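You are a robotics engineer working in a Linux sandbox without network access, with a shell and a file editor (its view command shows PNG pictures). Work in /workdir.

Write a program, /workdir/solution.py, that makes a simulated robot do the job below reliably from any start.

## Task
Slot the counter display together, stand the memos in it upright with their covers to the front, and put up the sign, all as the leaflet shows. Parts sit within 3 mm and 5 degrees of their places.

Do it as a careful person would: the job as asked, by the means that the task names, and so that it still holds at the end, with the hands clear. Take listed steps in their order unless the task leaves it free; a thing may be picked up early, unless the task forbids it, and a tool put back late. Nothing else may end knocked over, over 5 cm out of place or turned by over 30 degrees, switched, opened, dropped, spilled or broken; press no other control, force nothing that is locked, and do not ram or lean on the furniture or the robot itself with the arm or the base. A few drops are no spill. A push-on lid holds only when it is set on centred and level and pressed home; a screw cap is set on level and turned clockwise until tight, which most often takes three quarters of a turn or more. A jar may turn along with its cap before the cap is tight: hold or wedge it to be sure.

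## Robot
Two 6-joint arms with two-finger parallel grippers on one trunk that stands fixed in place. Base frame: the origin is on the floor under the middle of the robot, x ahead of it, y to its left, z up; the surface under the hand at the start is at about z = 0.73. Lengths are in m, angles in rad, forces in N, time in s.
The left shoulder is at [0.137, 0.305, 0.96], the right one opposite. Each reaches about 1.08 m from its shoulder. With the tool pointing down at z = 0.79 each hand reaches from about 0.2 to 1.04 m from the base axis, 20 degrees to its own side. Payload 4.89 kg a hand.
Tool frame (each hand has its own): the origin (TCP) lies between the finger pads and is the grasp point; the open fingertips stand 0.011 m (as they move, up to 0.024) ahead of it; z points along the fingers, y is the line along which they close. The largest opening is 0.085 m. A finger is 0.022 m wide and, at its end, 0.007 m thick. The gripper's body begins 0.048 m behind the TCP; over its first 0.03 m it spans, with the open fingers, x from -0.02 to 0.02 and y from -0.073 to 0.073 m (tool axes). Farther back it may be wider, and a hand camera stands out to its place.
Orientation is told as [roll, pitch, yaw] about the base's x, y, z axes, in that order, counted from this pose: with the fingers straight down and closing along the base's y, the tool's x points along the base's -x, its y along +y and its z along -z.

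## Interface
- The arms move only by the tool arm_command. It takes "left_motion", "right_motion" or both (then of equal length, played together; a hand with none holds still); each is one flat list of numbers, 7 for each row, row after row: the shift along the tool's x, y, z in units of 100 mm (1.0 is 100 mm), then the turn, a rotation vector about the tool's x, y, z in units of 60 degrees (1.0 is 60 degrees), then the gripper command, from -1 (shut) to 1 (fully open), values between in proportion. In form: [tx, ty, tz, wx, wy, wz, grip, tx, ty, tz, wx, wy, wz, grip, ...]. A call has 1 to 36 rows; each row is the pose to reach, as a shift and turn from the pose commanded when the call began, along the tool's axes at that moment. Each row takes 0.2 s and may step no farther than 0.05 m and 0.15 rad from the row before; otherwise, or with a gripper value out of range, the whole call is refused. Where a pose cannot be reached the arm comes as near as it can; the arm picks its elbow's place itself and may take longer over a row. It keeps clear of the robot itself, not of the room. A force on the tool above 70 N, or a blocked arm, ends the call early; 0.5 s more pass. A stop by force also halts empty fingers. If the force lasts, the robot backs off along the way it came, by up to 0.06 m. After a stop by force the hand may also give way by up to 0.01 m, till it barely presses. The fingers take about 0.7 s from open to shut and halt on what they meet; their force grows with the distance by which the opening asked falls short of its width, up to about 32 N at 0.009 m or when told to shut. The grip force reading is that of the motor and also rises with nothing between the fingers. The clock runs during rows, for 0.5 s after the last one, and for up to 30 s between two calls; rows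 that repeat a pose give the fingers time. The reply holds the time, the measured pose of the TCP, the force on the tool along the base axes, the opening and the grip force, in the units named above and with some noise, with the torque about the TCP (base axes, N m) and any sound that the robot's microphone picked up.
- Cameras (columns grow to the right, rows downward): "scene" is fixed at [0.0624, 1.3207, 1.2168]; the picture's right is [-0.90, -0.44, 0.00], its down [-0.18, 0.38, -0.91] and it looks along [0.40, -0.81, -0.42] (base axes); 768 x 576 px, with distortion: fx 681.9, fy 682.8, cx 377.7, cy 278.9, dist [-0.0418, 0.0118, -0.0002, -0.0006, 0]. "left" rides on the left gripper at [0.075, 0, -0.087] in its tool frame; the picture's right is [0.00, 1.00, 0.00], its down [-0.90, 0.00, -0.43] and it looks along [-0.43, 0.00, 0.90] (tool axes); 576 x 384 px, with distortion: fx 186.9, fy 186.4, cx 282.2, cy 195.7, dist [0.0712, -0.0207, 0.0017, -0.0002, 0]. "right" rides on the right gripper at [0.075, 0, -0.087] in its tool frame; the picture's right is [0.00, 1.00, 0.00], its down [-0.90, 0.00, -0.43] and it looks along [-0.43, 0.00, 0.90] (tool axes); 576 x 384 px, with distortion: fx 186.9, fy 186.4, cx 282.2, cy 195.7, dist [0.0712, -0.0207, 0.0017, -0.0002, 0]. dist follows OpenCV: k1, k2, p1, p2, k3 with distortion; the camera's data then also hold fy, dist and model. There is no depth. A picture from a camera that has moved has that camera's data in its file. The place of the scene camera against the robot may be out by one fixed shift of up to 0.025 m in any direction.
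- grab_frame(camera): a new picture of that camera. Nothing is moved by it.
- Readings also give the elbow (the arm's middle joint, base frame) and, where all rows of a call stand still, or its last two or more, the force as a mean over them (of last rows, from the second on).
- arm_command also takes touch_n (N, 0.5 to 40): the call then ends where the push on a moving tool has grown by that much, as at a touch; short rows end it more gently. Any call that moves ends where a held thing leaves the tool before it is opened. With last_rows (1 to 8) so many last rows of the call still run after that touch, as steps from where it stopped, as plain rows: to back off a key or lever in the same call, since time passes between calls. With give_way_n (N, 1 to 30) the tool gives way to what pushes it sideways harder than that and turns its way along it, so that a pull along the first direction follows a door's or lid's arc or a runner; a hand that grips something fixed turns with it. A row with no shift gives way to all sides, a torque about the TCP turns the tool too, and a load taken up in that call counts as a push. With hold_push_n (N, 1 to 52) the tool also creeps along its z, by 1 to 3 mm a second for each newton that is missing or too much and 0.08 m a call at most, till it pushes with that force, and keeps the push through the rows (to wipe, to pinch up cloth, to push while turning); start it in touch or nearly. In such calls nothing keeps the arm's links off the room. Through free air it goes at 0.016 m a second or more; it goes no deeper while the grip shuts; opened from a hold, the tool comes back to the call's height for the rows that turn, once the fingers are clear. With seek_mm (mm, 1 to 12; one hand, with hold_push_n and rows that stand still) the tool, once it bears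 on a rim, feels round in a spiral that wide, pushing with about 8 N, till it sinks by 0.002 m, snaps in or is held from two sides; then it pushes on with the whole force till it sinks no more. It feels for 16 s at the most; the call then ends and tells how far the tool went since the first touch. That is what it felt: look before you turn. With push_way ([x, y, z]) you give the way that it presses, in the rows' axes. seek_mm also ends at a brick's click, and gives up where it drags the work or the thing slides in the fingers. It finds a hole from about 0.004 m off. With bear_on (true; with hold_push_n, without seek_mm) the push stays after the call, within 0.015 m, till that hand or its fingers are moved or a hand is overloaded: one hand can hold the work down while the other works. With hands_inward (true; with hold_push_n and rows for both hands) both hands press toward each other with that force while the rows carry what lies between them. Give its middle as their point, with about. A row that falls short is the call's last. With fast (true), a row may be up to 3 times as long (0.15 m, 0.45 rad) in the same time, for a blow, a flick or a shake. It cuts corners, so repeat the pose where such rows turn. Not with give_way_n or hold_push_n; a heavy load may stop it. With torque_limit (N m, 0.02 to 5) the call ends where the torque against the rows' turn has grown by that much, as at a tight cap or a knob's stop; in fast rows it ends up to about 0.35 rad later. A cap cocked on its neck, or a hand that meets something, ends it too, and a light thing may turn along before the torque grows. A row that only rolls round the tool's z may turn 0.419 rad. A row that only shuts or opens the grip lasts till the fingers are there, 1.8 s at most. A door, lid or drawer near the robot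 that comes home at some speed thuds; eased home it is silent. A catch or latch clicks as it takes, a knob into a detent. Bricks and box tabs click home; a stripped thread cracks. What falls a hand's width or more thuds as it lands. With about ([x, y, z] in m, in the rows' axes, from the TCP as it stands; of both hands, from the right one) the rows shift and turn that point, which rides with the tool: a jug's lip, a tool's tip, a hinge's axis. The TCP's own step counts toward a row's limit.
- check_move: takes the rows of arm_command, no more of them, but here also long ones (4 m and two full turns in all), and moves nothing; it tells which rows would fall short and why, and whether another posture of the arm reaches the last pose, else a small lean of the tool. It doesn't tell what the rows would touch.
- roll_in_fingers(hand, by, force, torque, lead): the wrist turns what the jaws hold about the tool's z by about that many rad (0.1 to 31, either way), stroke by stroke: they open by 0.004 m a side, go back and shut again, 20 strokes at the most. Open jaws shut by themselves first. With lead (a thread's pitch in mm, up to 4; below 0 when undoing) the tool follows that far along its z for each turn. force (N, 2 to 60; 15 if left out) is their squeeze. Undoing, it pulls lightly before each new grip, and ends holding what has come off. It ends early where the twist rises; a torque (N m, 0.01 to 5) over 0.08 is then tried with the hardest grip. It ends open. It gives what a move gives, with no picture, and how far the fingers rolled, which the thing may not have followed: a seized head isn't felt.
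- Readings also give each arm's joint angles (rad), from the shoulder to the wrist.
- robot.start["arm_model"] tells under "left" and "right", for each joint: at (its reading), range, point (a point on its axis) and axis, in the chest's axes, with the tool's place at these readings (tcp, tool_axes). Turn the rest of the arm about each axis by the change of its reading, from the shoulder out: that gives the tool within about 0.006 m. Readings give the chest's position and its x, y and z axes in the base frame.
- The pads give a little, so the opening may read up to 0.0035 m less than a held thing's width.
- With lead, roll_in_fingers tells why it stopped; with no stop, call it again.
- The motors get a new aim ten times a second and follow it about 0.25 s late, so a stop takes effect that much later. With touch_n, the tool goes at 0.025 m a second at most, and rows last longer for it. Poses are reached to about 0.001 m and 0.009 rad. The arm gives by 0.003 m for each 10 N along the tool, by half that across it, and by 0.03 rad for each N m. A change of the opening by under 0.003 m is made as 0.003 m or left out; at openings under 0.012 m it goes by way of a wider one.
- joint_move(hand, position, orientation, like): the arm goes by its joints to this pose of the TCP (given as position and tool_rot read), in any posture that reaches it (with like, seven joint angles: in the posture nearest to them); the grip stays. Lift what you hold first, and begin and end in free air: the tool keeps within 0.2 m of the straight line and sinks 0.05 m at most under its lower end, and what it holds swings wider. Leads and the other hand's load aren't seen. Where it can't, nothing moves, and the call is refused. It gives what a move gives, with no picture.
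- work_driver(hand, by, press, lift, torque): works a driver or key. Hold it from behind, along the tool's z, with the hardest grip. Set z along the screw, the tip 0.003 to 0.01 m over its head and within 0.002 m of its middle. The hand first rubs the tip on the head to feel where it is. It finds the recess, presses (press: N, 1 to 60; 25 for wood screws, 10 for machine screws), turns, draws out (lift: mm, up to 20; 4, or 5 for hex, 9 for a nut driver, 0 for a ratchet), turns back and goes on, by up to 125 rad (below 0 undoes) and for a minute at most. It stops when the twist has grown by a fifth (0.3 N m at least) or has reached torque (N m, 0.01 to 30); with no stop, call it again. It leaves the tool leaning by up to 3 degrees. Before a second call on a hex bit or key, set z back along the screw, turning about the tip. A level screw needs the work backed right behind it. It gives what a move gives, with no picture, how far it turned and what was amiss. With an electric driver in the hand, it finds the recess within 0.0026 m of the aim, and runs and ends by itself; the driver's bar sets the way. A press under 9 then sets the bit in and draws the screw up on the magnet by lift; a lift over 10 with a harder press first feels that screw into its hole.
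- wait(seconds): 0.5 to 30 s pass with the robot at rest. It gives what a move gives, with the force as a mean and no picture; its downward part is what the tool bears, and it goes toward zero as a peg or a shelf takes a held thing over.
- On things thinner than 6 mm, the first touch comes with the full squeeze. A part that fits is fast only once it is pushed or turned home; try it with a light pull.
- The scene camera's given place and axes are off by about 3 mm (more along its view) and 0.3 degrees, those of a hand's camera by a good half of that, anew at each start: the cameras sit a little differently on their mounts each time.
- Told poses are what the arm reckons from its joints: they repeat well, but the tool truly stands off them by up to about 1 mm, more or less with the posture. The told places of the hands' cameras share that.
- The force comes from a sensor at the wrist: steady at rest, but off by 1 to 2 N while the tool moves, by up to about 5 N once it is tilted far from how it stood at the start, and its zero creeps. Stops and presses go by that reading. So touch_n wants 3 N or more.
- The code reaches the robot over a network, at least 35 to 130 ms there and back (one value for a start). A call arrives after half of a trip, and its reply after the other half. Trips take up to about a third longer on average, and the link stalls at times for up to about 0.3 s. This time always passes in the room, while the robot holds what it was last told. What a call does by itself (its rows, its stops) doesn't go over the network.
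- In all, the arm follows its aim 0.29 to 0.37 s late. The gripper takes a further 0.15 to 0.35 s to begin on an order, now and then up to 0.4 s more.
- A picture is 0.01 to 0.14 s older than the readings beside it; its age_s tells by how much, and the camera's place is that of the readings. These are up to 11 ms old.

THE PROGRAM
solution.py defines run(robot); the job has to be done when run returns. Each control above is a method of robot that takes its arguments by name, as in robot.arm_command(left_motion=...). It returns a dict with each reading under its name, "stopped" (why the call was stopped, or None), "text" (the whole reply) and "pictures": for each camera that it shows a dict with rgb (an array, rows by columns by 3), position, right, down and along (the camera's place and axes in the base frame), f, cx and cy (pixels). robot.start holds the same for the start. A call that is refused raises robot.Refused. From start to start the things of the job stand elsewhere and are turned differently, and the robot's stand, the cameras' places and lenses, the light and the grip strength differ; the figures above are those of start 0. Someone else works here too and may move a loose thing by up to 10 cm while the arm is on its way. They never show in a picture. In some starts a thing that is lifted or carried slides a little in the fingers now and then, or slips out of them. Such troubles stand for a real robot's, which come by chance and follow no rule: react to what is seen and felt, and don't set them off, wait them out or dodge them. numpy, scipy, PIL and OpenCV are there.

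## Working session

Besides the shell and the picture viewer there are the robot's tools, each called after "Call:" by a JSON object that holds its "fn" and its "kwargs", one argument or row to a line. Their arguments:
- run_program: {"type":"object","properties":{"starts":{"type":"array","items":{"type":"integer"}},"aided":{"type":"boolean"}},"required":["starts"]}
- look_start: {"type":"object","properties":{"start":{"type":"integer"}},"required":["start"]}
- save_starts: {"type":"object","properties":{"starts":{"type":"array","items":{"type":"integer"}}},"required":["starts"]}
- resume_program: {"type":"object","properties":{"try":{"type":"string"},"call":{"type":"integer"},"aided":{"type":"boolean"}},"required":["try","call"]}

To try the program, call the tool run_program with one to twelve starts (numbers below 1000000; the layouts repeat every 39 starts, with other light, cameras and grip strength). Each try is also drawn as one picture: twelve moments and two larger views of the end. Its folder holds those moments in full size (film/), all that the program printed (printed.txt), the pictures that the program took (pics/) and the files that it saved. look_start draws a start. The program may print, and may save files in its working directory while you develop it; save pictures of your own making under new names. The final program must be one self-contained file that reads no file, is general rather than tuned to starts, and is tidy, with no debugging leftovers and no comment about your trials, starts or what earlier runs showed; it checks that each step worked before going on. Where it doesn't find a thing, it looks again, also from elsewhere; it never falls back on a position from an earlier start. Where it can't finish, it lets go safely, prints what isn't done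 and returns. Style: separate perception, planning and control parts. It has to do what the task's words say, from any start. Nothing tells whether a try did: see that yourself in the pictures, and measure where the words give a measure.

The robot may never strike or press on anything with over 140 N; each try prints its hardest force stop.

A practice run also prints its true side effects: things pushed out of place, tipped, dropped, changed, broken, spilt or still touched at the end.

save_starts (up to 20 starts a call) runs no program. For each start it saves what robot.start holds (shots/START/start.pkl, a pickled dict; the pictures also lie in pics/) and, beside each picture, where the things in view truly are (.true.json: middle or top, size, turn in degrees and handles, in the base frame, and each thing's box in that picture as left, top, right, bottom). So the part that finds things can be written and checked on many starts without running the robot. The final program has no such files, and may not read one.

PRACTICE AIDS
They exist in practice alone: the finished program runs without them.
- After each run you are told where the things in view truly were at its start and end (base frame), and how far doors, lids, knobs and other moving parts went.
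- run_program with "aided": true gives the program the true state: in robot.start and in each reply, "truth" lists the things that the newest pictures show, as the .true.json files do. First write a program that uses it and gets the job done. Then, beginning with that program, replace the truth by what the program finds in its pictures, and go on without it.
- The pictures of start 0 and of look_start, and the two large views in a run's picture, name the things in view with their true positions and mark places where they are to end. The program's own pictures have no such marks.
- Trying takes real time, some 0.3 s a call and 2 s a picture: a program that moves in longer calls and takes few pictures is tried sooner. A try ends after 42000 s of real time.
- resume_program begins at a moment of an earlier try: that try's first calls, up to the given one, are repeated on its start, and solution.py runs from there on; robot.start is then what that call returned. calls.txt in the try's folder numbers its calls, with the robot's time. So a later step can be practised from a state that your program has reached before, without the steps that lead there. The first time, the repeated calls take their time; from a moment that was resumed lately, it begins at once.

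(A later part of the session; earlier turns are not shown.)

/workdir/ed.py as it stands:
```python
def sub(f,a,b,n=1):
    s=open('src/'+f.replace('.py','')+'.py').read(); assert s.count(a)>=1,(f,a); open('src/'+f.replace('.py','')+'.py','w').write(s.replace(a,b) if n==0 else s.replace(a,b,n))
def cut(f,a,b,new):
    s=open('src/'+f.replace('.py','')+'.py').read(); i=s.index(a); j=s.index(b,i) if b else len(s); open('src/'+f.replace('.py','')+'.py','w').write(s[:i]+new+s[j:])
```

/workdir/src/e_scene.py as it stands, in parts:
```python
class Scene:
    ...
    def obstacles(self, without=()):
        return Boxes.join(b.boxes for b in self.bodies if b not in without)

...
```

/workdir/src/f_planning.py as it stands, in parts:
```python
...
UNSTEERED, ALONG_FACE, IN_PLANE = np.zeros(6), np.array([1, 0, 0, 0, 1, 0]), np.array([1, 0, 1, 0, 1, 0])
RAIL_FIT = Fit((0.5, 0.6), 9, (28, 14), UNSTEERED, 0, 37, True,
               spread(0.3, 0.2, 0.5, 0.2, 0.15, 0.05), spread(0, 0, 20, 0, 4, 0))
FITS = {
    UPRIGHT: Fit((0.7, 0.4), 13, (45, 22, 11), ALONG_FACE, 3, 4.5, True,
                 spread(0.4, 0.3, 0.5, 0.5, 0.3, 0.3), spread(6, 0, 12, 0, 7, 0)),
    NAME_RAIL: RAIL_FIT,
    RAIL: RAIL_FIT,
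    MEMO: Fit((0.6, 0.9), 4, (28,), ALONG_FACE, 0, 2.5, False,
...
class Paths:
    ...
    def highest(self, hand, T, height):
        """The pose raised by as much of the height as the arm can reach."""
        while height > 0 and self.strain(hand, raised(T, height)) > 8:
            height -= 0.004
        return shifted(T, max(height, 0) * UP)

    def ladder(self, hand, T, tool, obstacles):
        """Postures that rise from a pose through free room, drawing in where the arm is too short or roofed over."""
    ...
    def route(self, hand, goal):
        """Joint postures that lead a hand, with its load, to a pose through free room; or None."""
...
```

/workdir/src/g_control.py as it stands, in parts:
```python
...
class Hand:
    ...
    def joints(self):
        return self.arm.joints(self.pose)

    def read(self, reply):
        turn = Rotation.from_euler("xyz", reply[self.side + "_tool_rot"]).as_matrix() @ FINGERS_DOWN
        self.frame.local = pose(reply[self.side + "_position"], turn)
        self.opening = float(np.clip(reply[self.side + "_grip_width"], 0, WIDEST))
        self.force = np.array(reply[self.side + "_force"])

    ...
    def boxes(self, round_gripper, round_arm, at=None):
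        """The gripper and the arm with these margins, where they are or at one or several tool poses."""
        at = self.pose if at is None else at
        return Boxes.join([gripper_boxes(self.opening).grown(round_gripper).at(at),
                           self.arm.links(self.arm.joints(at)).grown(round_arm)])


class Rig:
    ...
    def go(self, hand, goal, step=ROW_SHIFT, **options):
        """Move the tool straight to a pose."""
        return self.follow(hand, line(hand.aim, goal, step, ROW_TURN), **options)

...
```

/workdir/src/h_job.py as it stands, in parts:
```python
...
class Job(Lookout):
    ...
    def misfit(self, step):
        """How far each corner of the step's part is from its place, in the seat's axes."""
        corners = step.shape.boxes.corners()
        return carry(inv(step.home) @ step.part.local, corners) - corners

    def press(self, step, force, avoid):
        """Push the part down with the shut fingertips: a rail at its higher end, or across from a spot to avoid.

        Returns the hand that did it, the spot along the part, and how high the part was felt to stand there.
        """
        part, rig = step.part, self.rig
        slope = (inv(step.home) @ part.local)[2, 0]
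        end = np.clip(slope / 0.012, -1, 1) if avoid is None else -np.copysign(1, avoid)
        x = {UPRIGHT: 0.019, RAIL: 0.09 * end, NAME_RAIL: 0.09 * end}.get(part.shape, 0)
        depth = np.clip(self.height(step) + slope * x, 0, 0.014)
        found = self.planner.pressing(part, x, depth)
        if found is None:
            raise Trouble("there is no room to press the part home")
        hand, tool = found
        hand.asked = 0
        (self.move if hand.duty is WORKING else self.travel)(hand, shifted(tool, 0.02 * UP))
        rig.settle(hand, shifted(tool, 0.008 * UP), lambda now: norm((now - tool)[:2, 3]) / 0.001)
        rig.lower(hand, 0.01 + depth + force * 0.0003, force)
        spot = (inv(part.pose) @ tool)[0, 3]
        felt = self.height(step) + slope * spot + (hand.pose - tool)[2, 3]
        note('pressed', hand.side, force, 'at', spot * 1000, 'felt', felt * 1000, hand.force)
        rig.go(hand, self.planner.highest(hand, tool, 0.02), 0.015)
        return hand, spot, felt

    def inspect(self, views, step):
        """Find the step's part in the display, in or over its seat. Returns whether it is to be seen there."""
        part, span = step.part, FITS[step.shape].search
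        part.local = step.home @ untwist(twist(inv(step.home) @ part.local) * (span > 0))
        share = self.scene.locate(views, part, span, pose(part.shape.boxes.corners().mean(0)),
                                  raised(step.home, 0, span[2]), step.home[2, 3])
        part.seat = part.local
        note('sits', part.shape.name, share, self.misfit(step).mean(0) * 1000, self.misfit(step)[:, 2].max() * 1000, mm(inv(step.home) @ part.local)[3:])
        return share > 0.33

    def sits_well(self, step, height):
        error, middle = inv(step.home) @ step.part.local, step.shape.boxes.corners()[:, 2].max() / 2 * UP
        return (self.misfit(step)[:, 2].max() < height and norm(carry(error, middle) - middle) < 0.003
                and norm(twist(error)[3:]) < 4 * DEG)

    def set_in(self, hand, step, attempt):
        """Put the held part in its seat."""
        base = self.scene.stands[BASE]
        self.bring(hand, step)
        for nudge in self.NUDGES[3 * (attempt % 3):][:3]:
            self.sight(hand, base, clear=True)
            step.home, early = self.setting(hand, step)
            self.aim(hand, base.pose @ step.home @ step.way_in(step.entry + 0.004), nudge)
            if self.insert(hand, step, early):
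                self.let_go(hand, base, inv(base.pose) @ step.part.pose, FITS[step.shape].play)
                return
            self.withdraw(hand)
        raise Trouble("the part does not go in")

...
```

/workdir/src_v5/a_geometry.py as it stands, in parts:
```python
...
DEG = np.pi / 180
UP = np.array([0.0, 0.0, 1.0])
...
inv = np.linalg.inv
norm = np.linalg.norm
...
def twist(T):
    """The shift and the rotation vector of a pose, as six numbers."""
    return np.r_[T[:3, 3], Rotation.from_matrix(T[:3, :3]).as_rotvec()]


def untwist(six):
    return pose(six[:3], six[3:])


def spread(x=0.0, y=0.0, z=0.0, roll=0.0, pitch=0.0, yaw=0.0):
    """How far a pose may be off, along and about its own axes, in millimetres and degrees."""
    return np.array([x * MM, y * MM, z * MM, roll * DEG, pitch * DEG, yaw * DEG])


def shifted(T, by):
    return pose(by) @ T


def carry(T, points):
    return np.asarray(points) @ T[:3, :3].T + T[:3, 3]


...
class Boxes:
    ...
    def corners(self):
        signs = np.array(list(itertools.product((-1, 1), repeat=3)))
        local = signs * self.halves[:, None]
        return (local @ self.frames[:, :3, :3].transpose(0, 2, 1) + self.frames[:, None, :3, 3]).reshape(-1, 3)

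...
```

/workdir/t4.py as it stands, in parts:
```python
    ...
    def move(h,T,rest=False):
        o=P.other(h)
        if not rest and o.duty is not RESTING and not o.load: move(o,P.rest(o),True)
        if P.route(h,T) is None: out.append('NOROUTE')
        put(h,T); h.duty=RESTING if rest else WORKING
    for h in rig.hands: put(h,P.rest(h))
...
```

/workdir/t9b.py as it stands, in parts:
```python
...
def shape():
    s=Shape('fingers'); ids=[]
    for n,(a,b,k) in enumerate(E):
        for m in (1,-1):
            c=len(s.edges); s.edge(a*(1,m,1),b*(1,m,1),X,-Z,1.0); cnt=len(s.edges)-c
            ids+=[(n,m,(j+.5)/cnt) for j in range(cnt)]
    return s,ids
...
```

```bash
cd /workdir && python3 - <<'E'
from ed import *
sub('h_job','''        part.local = step.home @ untwist(twist(inv(step.home) @ part.local) * (span > 0))
''','')
sub('h_job','''        rig.go(hand, self.planner.highest(hand, tool, 0.02), 0.015)
        return hand, spot, felt
''','''        part.local = part.seat = shifted(step.home, max(felt, 0) * UP)
        rig.go(hand, self.planner.highest(hand, tool, 0.02), 0.015)
        return hand, spot, felt
''')
cut('h_job','    def sits_well(','    def set_in','''    def sits_well(self, step, height):
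        """Whether the part is in its place, and less than a height over it. A snug slot holds it square."""
        error = untwist(twist(inv(step.home) @ step.part.local) * (IN_PLANE if FITS[step.shape].snug else 1))
        middle = step.shape.boxes.corners()[:, 2].max() / 2 * UP
        return (self.misfit(step)[:, 2].max() < height and norm((carry(error, middle) - middle)[:2]) < 0.003
                and norm(twist(error)[3:]) < 4 * DEG)

''')
sub('f_planning','''spread(0.3, 0.2, 0.5, 0.2, 0.15, 0.05), spread(0, 0, 20, 0, 4, 0))''','''spread(0.3, 0.3, 0.5, 0.4, 0.15, 0.05), spread(0, 0, 20, 0, 4, 0))''')
s=open('t4.py').read()
s=s.replace("if P.route(h,T) is None: out.append('NOROUTE')","""if P.route(h,T) is None:
            tool,ob=h.tool(),P.obstacles(h,[h.load],o.pose); out.append('NOROUTE(%s rest%d load%d up%d down%d %s %s)'%(h.side,rest,bool(h.load),len(P.ladder(h,h.aim,tool,ob)),len(P.ladder(h,T,tool,ob)),h.joints,h.arm.joints(T)))""")
open('t4.py','w').write(s)
E
python3 t4.py 12 | grep -o "NOROUTE([^)]*)"
```

```text
NOROUTE(left rest1 load0 up12 down9 [ 0.69  0.96  1.46  3.59  2.22 -1.84] [-0.95 -0.47  1.88  1.41  1.57 -0.95])
```

```bash
cd /workdir && ls && wc -l src/*.py
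```

```text
__pycache__
build.sh
cam.py
crop.py
dv.py
ed.py
ev.sh
fingers.pkl
ft.py
harness.py
leaf0.pkl
leaf1.pkl
lib0.py
lib1.py
map.py
meas.py
mkres.py
nn.sh
o1.txt
o2.txt
pics
replay_state.py
runs
sheet.py
shots
show.py
solution.py
src
src_v1
src_v2
src_v3
src_v4
src_v5
start0
state.py
t1.pkl
t1.py
t10.py
t11.py
t12.py
t13.py
t14.py
t15.py
t16.py
t2.py
t20.py
t21.py
t22.py
t23.py
t24.py
t25.py
t26.py
t27.py
t3.py
t4.py
t5.py
t6.py
t7.py
t8.py
t9.py
t9b.py
tr.py
v
x_base.py
x_rail.py
x_scan.py
   252 src/a_geometry.py
   239 src/b_kit.py
   239 src/c_vision.py
    83 src/d_survey.py
   207 src/e_scene.py
   427 src/f_planning.py
   144 src/g_control.py
   568 src/h_job.py
    85 src/kin.py
  2244 total
```

```bash
cd /workdir && cat src/f_planning.py
```

```text
# ======================================================================================
# Planning
# ======================================================================================

# How a kind of part is handled, in millimetres: the spots (x, top, thickness) where it may be held,
# how far the fingers reach down over it, their opening on the way in and on the way out, how far over
# its seat it may be let go, and the turns about the vertical with which it looks the same.
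Handling = namedtuple("Handling", "spots overlaps approach release early turns")
RAIL_SPOTS = [(x, 40, 4) for x in (0, 11, -11, 22, -22, 66, -66, 77, -77, 88, -88, 99, -99, 110, -110)]
HANDLING = {
    BASE: Handling([(x, 72, 37) for x in (0, 15, -15)], (22,), 60, 60, 0, (0,)),
    UPRIGHT: Handling([(x, 106, 4) for x in (10, 19, 27)], (28, 20), 20, 16, 0, (0,)),
    NAME_RAIL: Handling(RAIL_SPOTS, (16, 12), 20, 14, 12, (0,)),
    RAIL: Handling(RAIL_SPOTS, (16, 12), 20, 14, 12, (0, np.pi)),
    MEMO: Handling([(x, 127, 8) for x in (0, 14, -12, 28, -22)], (22,), 24, 20, 0, (0,)),
    SIGN: Handling([(0, 122, 8), (22, 120, 2), (40, 120, 2)], (20, 14), 24, 20, 10, (0,)),
}

# How a kind of part goes into its seat. Heights are in millimetres over the seat.
#   slack: how exactly it is aimed, along and through its face    push: the force that ends its way down
#   halts: the heights at which it is looked at again             steer: the errors that are put right from there on
#   lifts: how often it is eased up a little when it sticks       engaged: the height under which it may be let go
#   snug: whether it tends to stay high                           play, search: its play in the seat, and how far
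#                                                                               round there it is looked for
Fit = namedtuple("Fit", "slack push halts steer lifts engaged snug play search")
UNSTEERED, ALONG_FACE, IN_PLANE = np.zeros(6), np.array([1, 0, 0, 0, 1, 0]), np.array([1, 0, 1, 0, 1, 0])
RAIL_FIT = Fit((0.5, 0.6), 9, (28, 14), UNSTEERED, 0, 37, True,
               spread(0.3, 0.3, 0.5, 0.4, 0.15, 0.05), spread(0, 0, 20, 0, 4, 0))
FITS = {
    UPRIGHT: Fit((0.7, 0.4), 13, (45, 22, 11), ALONG_FACE, 3, 4.5, True,
                 spread(0.4, 0.3, 0.5, 0.5, 0.3, 0.3), spread(6, 0, 12, 0, 7, 0)),
    NAME_RAIL: RAIL_FIT,
    RAIL: RAIL_FIT,
    MEMO: Fit((0.6, 0.9), 4, (28,), ALONG_FACE, 0, 2.5, False,
              spread(1, 2, 0.5, 2, 0.3, 1), spread(0, 4, 12, 5, 5, 0)),
    SIGN: Fit((0.5, 0.5), 7, (14,), UNSTEERED, 0, 14, False,
              spread(0.4, 0.4, 0.7, 1, 1, 3), spread(0, 0, 14, 3, 3, 0)),
}

Pick = namedtuple("Pick", "hand part grasp")
Setting = namedtuple("Setting", "seat early")


def pointing(place, yaw=0.0, tilt=0.0):
    """A tool pose with the fingers down, then tilted forward, then turned about the vertical."""
    return standing(*place, yaw) @ pose(turn=(0, -tilt, 0)) @ pose(turn=FINGERS_DOWN)


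def squared(part):
    """A part's pose as the fingers will have it: they square it up to its seat, except within its own plane."""
    lean = twist(inv(part.seat) @ part.local)
    return part.parent.pose @ part.seat @ untwist(lean * IN_PLANE) if part.parent else part.pose


def raised(T, *heights):
    """A pose, or each of several, at these heights over where it is."""
    return np.array([shifted(T, height * UP) for height in heights])


def backed(T, *distances):
    """A tool pose, or each of several, drawn back along its fingers by these distances."""
    return np.array([T @ pose((0, 0, -distance)) for distance in distances])


@lru_cache(maxsize=None)
def grasps(shape):
    """Ways to hold a part by its faces from above: their costs, and the tool's poses in the part's frame."""
    how, costs, poses = HANDLING[shape], [], []
    for (x, z, thickness), overlap, tilt, flip in itertools.product(how.spots, how.overlaps, range(-52, 53, 4), (0, np.pi)):
        costs.append(abs(tilt) / 10 + abs(x - how.spots[0][0]) / 30 + (how.overlaps[0] - overlap) / 4)
        top = pointing((x * MM, TOP_STEP_Y * MM * (shape is BASE), z * MM), flip, tilt * DEG)
        poses.append(top @ pose((0, 0, (overlap - finger_tip(thickness * MM)) * MM)))
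    return np.array(costs), np.array(poses)


class Step:
    """One step of the leaflet: a kind of part and its seat in the base's frame.

    Entry is the height over its seat at which the part first meets the display as it then stands.
    """

    def __init__(self, name, shape, colour, seat, entry, display):
        self.name, self.shape, self.colour = name, shape, colour
        self.seat, self.entry, self.display = seat, entry, display
        self.part, self.origin, self.home, self.picks = None, None, seat, []
        self.stuck = self.done = False

    def way_in(self, height):
        """The part's pose at a height over its seat, in the seat's frame.

        An upright leans forward and slides down the back of its slot, so as to clear the low ledge in front.
        """
        if self.shape is not UPRIGHT:
            return pose(height * UP)
        heel = 36.5 * MM * X
        back = np.interp(height / MM, (0, 5, 40, 58), (0, 1, 1, -1)) * MM
        lean = np.interp(height / MM, (0.5, 6), (0, -1.5)) * DEG
        return pose(heel + back * X + height * UP, lean * Y) @ pose(-heel)

    def release_heights(self, tools, obstacles, margin):
        """How far over these tool poses the part must be let go for the fingers to have room; else infinite."""
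        how = HANDLING[self.shape]
        fingers = gripper_boxes(how.release * MM)
        clear, early = np.ones(len(tools), bool), np.full(len(tools), np.inf)
        for height in np.r_[np.linspace(self.entry + 0.012, 0.02, 4), np.arange(16, -1, -2) * MM]:
            clear[clear] = fingers.gaps_at(shifted(tools[clear], height * UP), obstacles, 2 * margin) > margin
            early[clear] = height
        return np.where(early <= how.early * MM, early, np.inf)

    @cached_property
    def grasps(self):
        """Those grasps, with their costs, that leave the hand room at the seat."""
        costs, holds = grasps(self.shape)
        costs = costs + self.release_heights(self.seat @ holds, self.display, 0.0012) / 0.006
        return costs[costs < np.inf], holds[costs < np.inf]


def leaflet_steps():
    """The leaflet's steps in their order."""
    rows = [(f"upright {k + 1}", UPRIGHT, None, (x, 0, 4), 90, 68) for k, x in enumerate(SLOTS_X)]
    rows += [(f"rail {k}" if k else "name rail", RAIL if k else NAME_RAIL, None, (0, y, z), 0, 36)
             for k, (y, z) in enumerate(RAILS_YZ)]
    rows += [(f"{colour} memo of row {k + 1}", MEMO, colour, (x, y, z), 0, min(70, 112 - z))
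             for k, (y, z) in enumerate(POCKETS_YZ) for x, colour in zip(POCKETS_X, COLUMNS)]
    rows += [("sign", SIGN, None, SIGN_XYZ, 0, 26)]
    steps, display = [], BASE.boxes
    for name, shape, colour, place, yaw, entry in rows:
        steps.append(Step(name, shape, colour, standing(*np.array(place) * MM, yaw * DEG), entry * MM, display))
        display = Boxes.join([display, shape.boxes.at(steps[-1].seat)])
    return steps


class Paths:
    """Reach, clearance and routes for the arms."""

    RESTS = {"left": (0.34, 0.58, 1.16), "right": (0.36, -0.56, 1.16)}
    ROOM = Boxes.drawn((0, 1600, -1200, 1400, 600, 1000 * TABLE_Z), (-300, 170, -500, 500, 0, 900))
    MAST = Boxes.drawn((-90, -10, -25, 25, 900, 1800))

    def __init__(self, scene, hands):
        self.scene, self.hands = scene, hands

    def other(self, hand):
        return self.hands[hand is self.hands[0]]

    def rest(self, hand):
        return pointing(self.RESTS[hand.side])

    def obstacles(self, hand, without=(), beside=None):
        """What a hand must avoid while the other one is at a given pose, or else at rest."""
        other = self.other(hand)
        beside = self.rest(other) if beside is None else beside
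        return Boxes.join([self.scene.obstacles(without), other.boxes(0.008, 0.008, beside)])

    @staticmethod
    def strain(hand, poses):
        """How awkward a way through poses (the first axis) is for an arm; infinite if it is out of reach."""
        q, limits = hand.arm.joints(poses), hand.arm.limits
        spare, elbow = np.minimum(q - limits[:, 0], limits[:, 1] - q).min((0, -1)), q[..., 2].min(0)
        lean = abs(hand.arm.lean(q)).max(0)
        possible = (spare > 0.06) & (elbow > 0.14) & (lean < 1.2) & (np.ptp(q[..., 5], axis=0) < 1)
        cost = 6 * ramp(elbow, 0.7, -0.3) + 8 * ramp(elbow, 0.28, 0.14) + 3 * ramp(spare, 0.3, 0.06) + ramp(lean, 0.8, 1.2)
        return np.where(possible, cost, np.inf)

    def is_clear(self, hand, poses, tool, obstacles, margin):
        """Whether, at these poses, tool and arm keep off the obstacles and the robot, and off each other."""
        links, into_tool = hand.arm.links(hand.arm.joints(poses)), inv(poses).reshape(-1, 1, 4, 4)
        own_arm = Boxes(into_tool @ links.frames.reshape(-1, 6, 4, 4)[:, :4], links.halves.reshape(-1, 6, 3)[:, :4])
        return (tool.at(poses).gap(Boxes.join([obstacles, self.ROOM]), 2 * margin) > margin
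                and links.gap(Boxes.join([obstacles, self.MAST]), 0.02) > 0.008
                and own_arm.gap(tool, 0.02) > min(0.003 + 2 * margin, 0.012))

    def highest(self, hand, T, height):
        """The pose raised by as much of the height as the arm can reach."""
        while height > 0 and self.strain(hand, raised(T, height)) > 8:
            height -= 0.004
        return shifted(T, max(height, 0) * UP)

    def ladder(self, hand, T, tool, obstacles):
        """Postures that rise from a pose through free room, drawing in where the arm is too short or roofed over."""
        rungs = [T]
        while rungs[-1][2, 3] < 1.25 and len(rungs) < 60:
            inward = unit((hand.arm.foot - rungs[-1][:3, 3]) * (1, 1, 0))
            steps = (shifted(rungs[-1], 0.012 * UP + pull * inward) for pull in np.arange(0, 0.04, 0.003))
            rung = next((T for T in steps if self.strain(hand, T[None]) < 11), None)
            if rung is None or not self.is_clear(hand, rung, tool, obstacles, 0.0003):
                rung = shifted(rungs[-1], 0.012 * inward)
                if self.strain(hand, rung[None]) > 11 or not self.is_clear(hand, rung, tool, obstacles, 0.015):
                    break
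            rungs.append(rung)
        return list(hand.arm.joints(np.array(rungs)))

    def route(self, hand, goal):
        """Joint postures that lead a hand, with its load, to a pose through free room; or None."""
        tool, obstacles = hand.tool(), self.obstacles(hand, [hand.load], self.other(hand).pose)
        up, down = self.ladder(hand, hand.aim, tool, obstacles), self.ladder(hand, goal, tool, obstacles)
        overhead = Boxes.join([obstacles, self.ROOM.at(pose((0, 0, self.scene.skyline() - TABLE_Z - 0.015)))])
        middle = hand.arm.tool((up[0] + down[0]) / 2)[:3, 3] - hand.arm.foot
        inside = hand.arm.foot + 0.5 * unit(middle * (1, 1, 0)) + (1.2 - hand.arm.foot[2]) * UP
        detour = hand.arm.joints(pointing(inside))

        def is_free(postures, boxes, margin):
            ways = [np.linspace(a, b, int(abs(b - a) @ (1.0, 0.9, 0.5, 0.3, 0.3, 0.15) / 0.015) + 2)
                    for a, b in zip(postures, postures[1:])]
            poses = hand.arm.tool(np.concatenate(ways))
            return (tool.at(poses).gap(Boxes.join([boxes, self.ROOM]), 2 * margin) > margin
                    and self.is_clear(hand, poses, tool, obstacles, 0.001))

        for boxes, margin in ((overhead, 0.03), (obstacles, 0.03), (obstacles, 0.012), (obstacles, 0.004)):
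            free = [[k for k, q in enumerate(rungs) if is_free([q, q], boxes, margin)] for rungs in (up, down)]
            pairs = sorted(itertools.product(*(sorted(set(ks[::4] + ks[-1:])) for ks in free)), key=sum)
            for by_detour, (i, j) in itertools.product((False, True), pairs):
                between = [np.r_[detour[:5], q[5]] for q in (up[i], down[j])] if by_detour else []
                if is_free([up[i], *between, down[j]], boxes, margin):
                    return up[1:i + 1] + between + down[j::-1]
        return None

    def viewpoints(self, hand, points, distances, worth, obstacles):
        """Costs and tool poses, best first, from which a hand's camera frames the points.

        Worth tells, from 0 to 1, how good a place for the camera is.
        """
        middle = (points.min(0) + points.max(0)) / 2
        cameras = np.concatenate([pose(middle) @ OUTLOOKS @ pose((0, 0, -distance)) for distance in distances])
        tools, eyes = cameras @ pose(-CAMERA_PLACE), cameras[:, 0, :3, 3]
        x, y, z = np.moveaxis((points - eyes[:, None])[:, None] @ cameras[..., :3, :3], -1, 0)
        framed = ((abs(y) < 1.1 * z) & (-0.55 * z < x) & (x < 0.33 * z)).mean(-1)
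        costs = self.strain(hand, tools[None]) + 10 * (1 - framed) + 0.2 * abs(hand.arm.joints(tools) - hand.joints)[..., 5]
        known = self.scene.footprint([*self.RESTS.values(), *(each.arm.foot for each in self.hands)])
        for k, wrist in enumerate((cameras[:, 0] @ (0, 0, -0.15, 1))[:, :2].tolist()):
            usable = (costs[k] < 14).any() and cv2.pointPolygonTest(known, wrist, True) > -0.06
            costs[k] += -4 * np.log(worth(eyes[k]) + 0.01) if usable else np.inf
        costs, tools = np.nan_to_num(costs, nan=np.inf).ravel(), tools.reshape(-1, 4, 4)
        for k in np.argsort(costs)[:min(400, (costs < 22).sum())]:
            if self.is_clear(hand, tools[k], hand.tool(), obstacles, 0.03):
                yield costs[k], tools[k]

    def overview(self, points, toward, distance):
        """A hand and a tool pose whose camera sees the points from about the given direction; or None."""
        middle, options = (points.min(0) + points.max(0)) / 2, []
        for hand in [hand for hand in self.hands if hand.load] or self.hands:
            found = self.viewpoints(hand, points, (distance,), lambda eye: (0.5 + unit(eye - middle) @ unit(toward) / 2) ** 6,
                                    self.obstacles(hand, [hand.load]))
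            options += [(cost + (hand.duty is RESTING), hand, T) for cost, T in itertools.islice(found, 1)]
        return min(options, key=lambda option: option[0])[1:] if options else None

    def watch_route(self, worker, part, poses, tools):
        """A route for the other hand to a good view of a part's face, while part and worker go through poses."""
        helper, things = self.other(worker), self.scene.obstacles([part])
        outline = part.shape.edges[::len(part.shape.edges) // 30, 0]
        stages = [(carry(T, outline), Boxes.join([things, worker.boxes(0.001, 0.005, tool)])) for T, tool in zip(poses, tools)]

        def worth(eye):
            sight = eye - stages[-1][0].mean(0)
            seen = np.mean([~hiding.hide(eye, points + 0.003 * unit(sight)) for points, hiding in stages])
            return seen * abs(unit(sight) @ poses[0][:3, 1]) * 0.2 / norm(sight)

        found = self.viewpoints(helper, np.concatenate([points for points, _ in stages]), (0.2, 0.26, 0.34), worth,
                                Boxes.join([self.scene.obstacles(), worker.boxes(0.025, 0.03, tools)]))
        routes = (self.route(helper, T) for _, T in itertools.islice(found, 6))
        return next((route for route in routes if route), None)


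class Planner(Paths):
    """Chooses where the base stands, and which hand holds which part in what way."""

    HANDOVER = 9.0
    HOPELESS = 40.0
    LIFT = 0.036

    def seat_strain(self, hand, step, base_poses, holds):
        return self.strain(hand, raised(base_poses @ step.seat @ holds, 0, step.entry + 0.008))

    def can_take(self, pick):
        way_in = raised(squared(pick.part) @ pick.grasp, 0, 0.5 * self.LIFT, self.LIFT)
        fingers = gripper_boxes(HANDLING[pick.part.shape].approach * MM)
        return self.is_clear(pick.hand, way_in, fingers, self.obstacles(pick.hand, [pick.part]), 0.0015)

    def setting(self, pick, step, margin=0.0003):
        """How a part that is held like this goes to the step's seat; None if it cannot."""
        base, options = self.scene.stands[BASE].pose, []
        for turn in HANDLING[step.shape].turns:
            seat = step.seat @ standing(0, 0, 0, turn)
            home, obstacles = base @ seat @ pick.grasp, self.obstacles(pick.hand, [pick.part])
            early = step.release_heights(home[None], obstacles, margin)[0]
            way = raised(home, min(early, step.entry), step.entry + 0.008)
            cost = self.strain(pick.hand, way) + early / 0.006
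            if cost < np.inf and self.is_clear(pick.hand, way, gripper_boxes(0.008), obstacles, margin):
                options.append((cost, Setting(seat, early)))
        return min(options, key=lambda option: option[0])[1] if options else None

    def fetch(self, step, parts):
        """The best way to take one of these parts so that it gets to the step's seat; or None.

        Grasps like those already tried for this step count as worse.
        """
        base, options = self.scene.stands[BASE].pose, []
        for part, hand in itertools.product(parts, self.hands):
            habit = 1.5 * (hand.duty is not WORKING) - abs(part.seat[1, 3]) / 0.05
            costs, holds = step.grasps
            costs = costs + self.seat_strain(hand, step, base, holds)
            ways = [(costs, standing(0, 0, 0, turn) @ holds, True) for turn in HANDLING[step.shape].turns]
            costs, holds = grasps(step.shape)
            for costs, holds, direct in ways + [(costs + self.HANDOVER, holds, False)]:
                costs = costs + habit + self.strain(hand, raised(squared(part) @ holds, 0, self.LIFT))
                costs += 1.5 * sum(norm(holds - pick.grasp, axis=(1, 2)) < 0.3 for pick in step.picks if pick.hand is hand)
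                options += [(costs[k], Pick(hand, part, holds[k]), direct) for k in np.nonzero(costs < np.inf)[0]]
        meetings = 0
        for _, pick, direct in sorted(options, key=lambda option: option[0]):
            if (direct or meetings < 12) and self.can_take(pick):
                meetings += not direct
                if self.setting(pick, step, 0.0012) if direct else self.meeting(pick, step):
                    return pick
        return None

    def pressing(self, part, x, depth):
        """A hand and a tool pose with the shut fingertips across a part's top, near a spot along it, to go so deep."""
        tips, options = gripper_boxes(0), []
        ways = list(itertools.product(HANDLING[part.shape].spots, range(-48, 49, 8), (-30, 0, 30, 150, 180, 210)))
        tools = np.array([part.pose @ pointing((spot * MM, 0, top * MM), yaw * DEG, tilt * DEG)
                          @ pose((-11 * MM * np.sign(tilt), 0, -finger_tip(0) * MM)) for (spot, top, _), tilt, yaw in ways])
        costs = np.array([abs(spot - x / MM) / 20 + abs(tilt) / 12 + 2 * (yaw % 180 == 0) for (spot, _, _), tilt, yaw in ways])
        for hand in self.hands:
            effort = costs + self.strain(hand, raised(tools, -depth, 0.02)) + 3 * (hand.duty is not WORKING)
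            effort += 0.3 * abs(hand.arm.joints(tools) - hand.joints)[:, 5]
            options += [(effort[k], hand, tools[k]) for k in np.nonzero(effort < np.inf)[0]]
        for _, hand, tool in sorted(options, key=lambda option: option[0]):
            beside = self.other(hand).pose if hand.duty is WORKING else None
            if self.is_clear(hand, raised(tool, -depth, 0, 0.02), tips, self.obstacles(hand, [part], beside), 0.0015):
                return hand, tool
        return None

    def meeting(self, pick, step):
        """Where a hand holds out its part, and how the other one takes it for the step's seat; or None."""
        giver, taker, shape = pick.hand, self.other(pick.hand), pick.part.shape
        fingers = gripper_boxes(HANDLING[shape].approach * MM)
        costs, holds = step.grasps
        costs = np.tile(costs + self.seat_strain(taker, step, self.scene.stands[BASE].pose, holds), len(HANDLING[shape].turns))
        holds = np.concatenate([standing(0, 0, 0, turn) @ holds for turn in HANDLING[shape].turns])
        gaps = fingers.gaps_at(backed(holds, 0, 0.025, 0.05), fingers.at(backed(pick.grasp, 0, 0.025, 0.05)))
        costs = np.where(gaps.reshape(3, -1).min(0) > 0.024, costs, np.inf)
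        places = itertools.product((0.55, 0.65, 0.75), np.arange(-0.2, 0.31, 0.1), (1.0, 1.06))
        middle = pose(-shape.boxes.corners().mean(0))
        poses = np.array([pose(place, turn) @ middle for place in places for turn in HELD_OUT])
        effort = self.strain(giver, backed(poses @ pick.grasp, 0, 0.05)) + 2 * (1 - poses[:, 2, 2])
        things = self.scene.obstacles([pick.part])
        for k in np.argsort(costs)[:min(8, (costs < np.inf).sum())]:
            taking = Pick(taker, pick.part, holds[k])
            if not self.setting(taking, step, 0.0012):
                continue
            total = effort + self.strain(taker, backed(poses @ holds[k], 0, 0.05))
            total += norm(poses[:, :2, 3] - self.scene.stands[BASE].pose[:2, 3], axis=1) / 0.2
            for T in poses[np.argsort(total)[:min(60, (total < np.inf).sum())]]:
                giving = backed(T @ pick.grasp, 0, 0.05)
                beside = Boxes.join([things, giver.arm.links(giver.arm.joints(giving)).grown(0.03)])
                if (self.is_clear(giver, giving, Boxes.join([fingers, shape.boxes.at(inv(pick.grasp))]), things, 0.04)
                        and self.is_clear(taker, backed(T @ holds[k], 0, 0.05), fingers, beside, 0.01)):
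                    return giving[0], taking
        return None

    def effort(self, steps, base_poses):
        """How hard the steps would be with the base at each of these poses."""
        parts, squares = self.scene.unused(), 0
        for step in steps:
            part = next((p for p in parts if (p.shape, p.colour) == (step.shape, step.colour)), None)
            parts = [p for p in parts if p is not part]
            least = np.full(len(base_poses), self.HOPELESS if part else 0.0)
            for hand in self.hands if part else ():
                costs, holds = step.grasps
                takes = [self.strain(hand, raised(part.pose @ standing(0, 0, 0, turn) @ holds, 0, self.LIFT))
                         for turn in HANDLING[step.shape].turns]
                costs = costs + np.minimum(np.min(takes, 0), self.HANDOVER)
                some = np.argsort(costs)[np.unique(np.geomspace(1, len(costs), 150).astype(int)) - 1]
                seating = self.seat_strain(hand, step, base_poses[:, None], holds[some])
                least = np.minimum(least, (costs[some] + seating).min(1))
            squares = squares + least ** 2
        return np.sqrt(squares)

    def base_move(self, steps):
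        """A grasp of the base and a pose near by where the steps are easier to reach; None if it stands well."""
        base, random = self.scene.stands[BASE], np.random.default_rng(0)
        group = self.scene.group(base)
        bulk = Boxes.join(b.boxes for b in group).at(inv(base.pose))
        others, table = self.scene.obstacles(group), self.scene.footprint()
        room = bulk.at(base.pose).gap(others) - 0.001

        def along(moves, share):
            return np.array([base.pose @ standing(x, y, 0, yaw) for x, y, yaw in share * moves]).reshape(-1, 4, 4)

        def rated(moves):
            for share, margin in ((1, 0.016), (0.5, 0.008), (0.25, 0.008), (0.75, 0.008)):
                moves = moves[bulk.gaps_at(along(moves, share), others, 0.02) > min(margin, room)]
            corners = [BASE.boxes.at(T).corners()[:8, :2].tolist() for T in along(moves, 1)]
            moves = moves[[all(cv2.pointPolygonTest(table, p, True) > -0.002 for p in ps) for ps in corners]][:150]
            size = np.maximum(norm(moves[:, :2], axis=1) / 0.045, abs(moves[:, 2]) / (25 * DEG))
            return list(zip(self.effort(steps, along(moves, 1)) + 2.5 + size + 4 * (size > 1), map(tuple, moves)))

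        as_it_is = self.effort(steps, base.pose[None])[0]
        if as_it_is < 9:
            return None
        scale, best = np.array([0.06, 0.06, 25 * DEG]), [(as_it_is, (0, 0, 0))]
        for shrink in (1, 0.5, 0.25, 0.12):
            seeds = np.array([move for _, move in best[:6]])
            best = sorted(best + rated(random.choice(seeds, 1500) + shrink * scale * random.normal(size=(1500, 3))))
        costs, holds = grasps(BASE)
        note('base move', as_it_is, best[0][0], np.array(best[0][1]) / [MM, MM, DEG])
        for effort, move in best[:40]:
            if effort >= as_it_is:
                break
            way = np.concatenate([along(np.array([move]), share) for share in (0, 0.33, 0.67, 1)])
            tools = np.concatenate([way, raised(way[[0, -1]], self.LIFT)[0]])[:, None] @ holds
            options = [(cost, hand, k) for hand in self.hands
                       for k, cost in enumerate(costs + self.strain(hand, tools)) if cost < 12]
            for _, hand, k in sorted(options, key=lambda option: option[0]):
                pick, fingers = Pick(hand, base, holds[k]), gripper_boxes(HANDLING[BASE].approach * MM)
                if self.can_take(pick) and self.is_clear(hand, tools[:, k], fingers, self.obstacles(hand, group), 0.004):
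                    return pick, way[-1]
        return None


HELD_OUT = [Rotation.from_euler("xyz", angles, degrees=True).as_matrix()
            for angles in itertools.product((0, -45, 45), (0, -25, 25, -50, 50), range(0, 360, 20))]


OUTLOOKS = np.array([[pointing((0, 0, 0), yaw * DEG, tilt * DEG) @ pose(turn=roll * DEG * Z) for roll in range(0, 360, 30)]
                     for tilt, every in ((0, 360), (15, 30), (30, 20), (45, 15), (60, 15), (72, 15))
                     for yaw in range(0, 360, every)])
```

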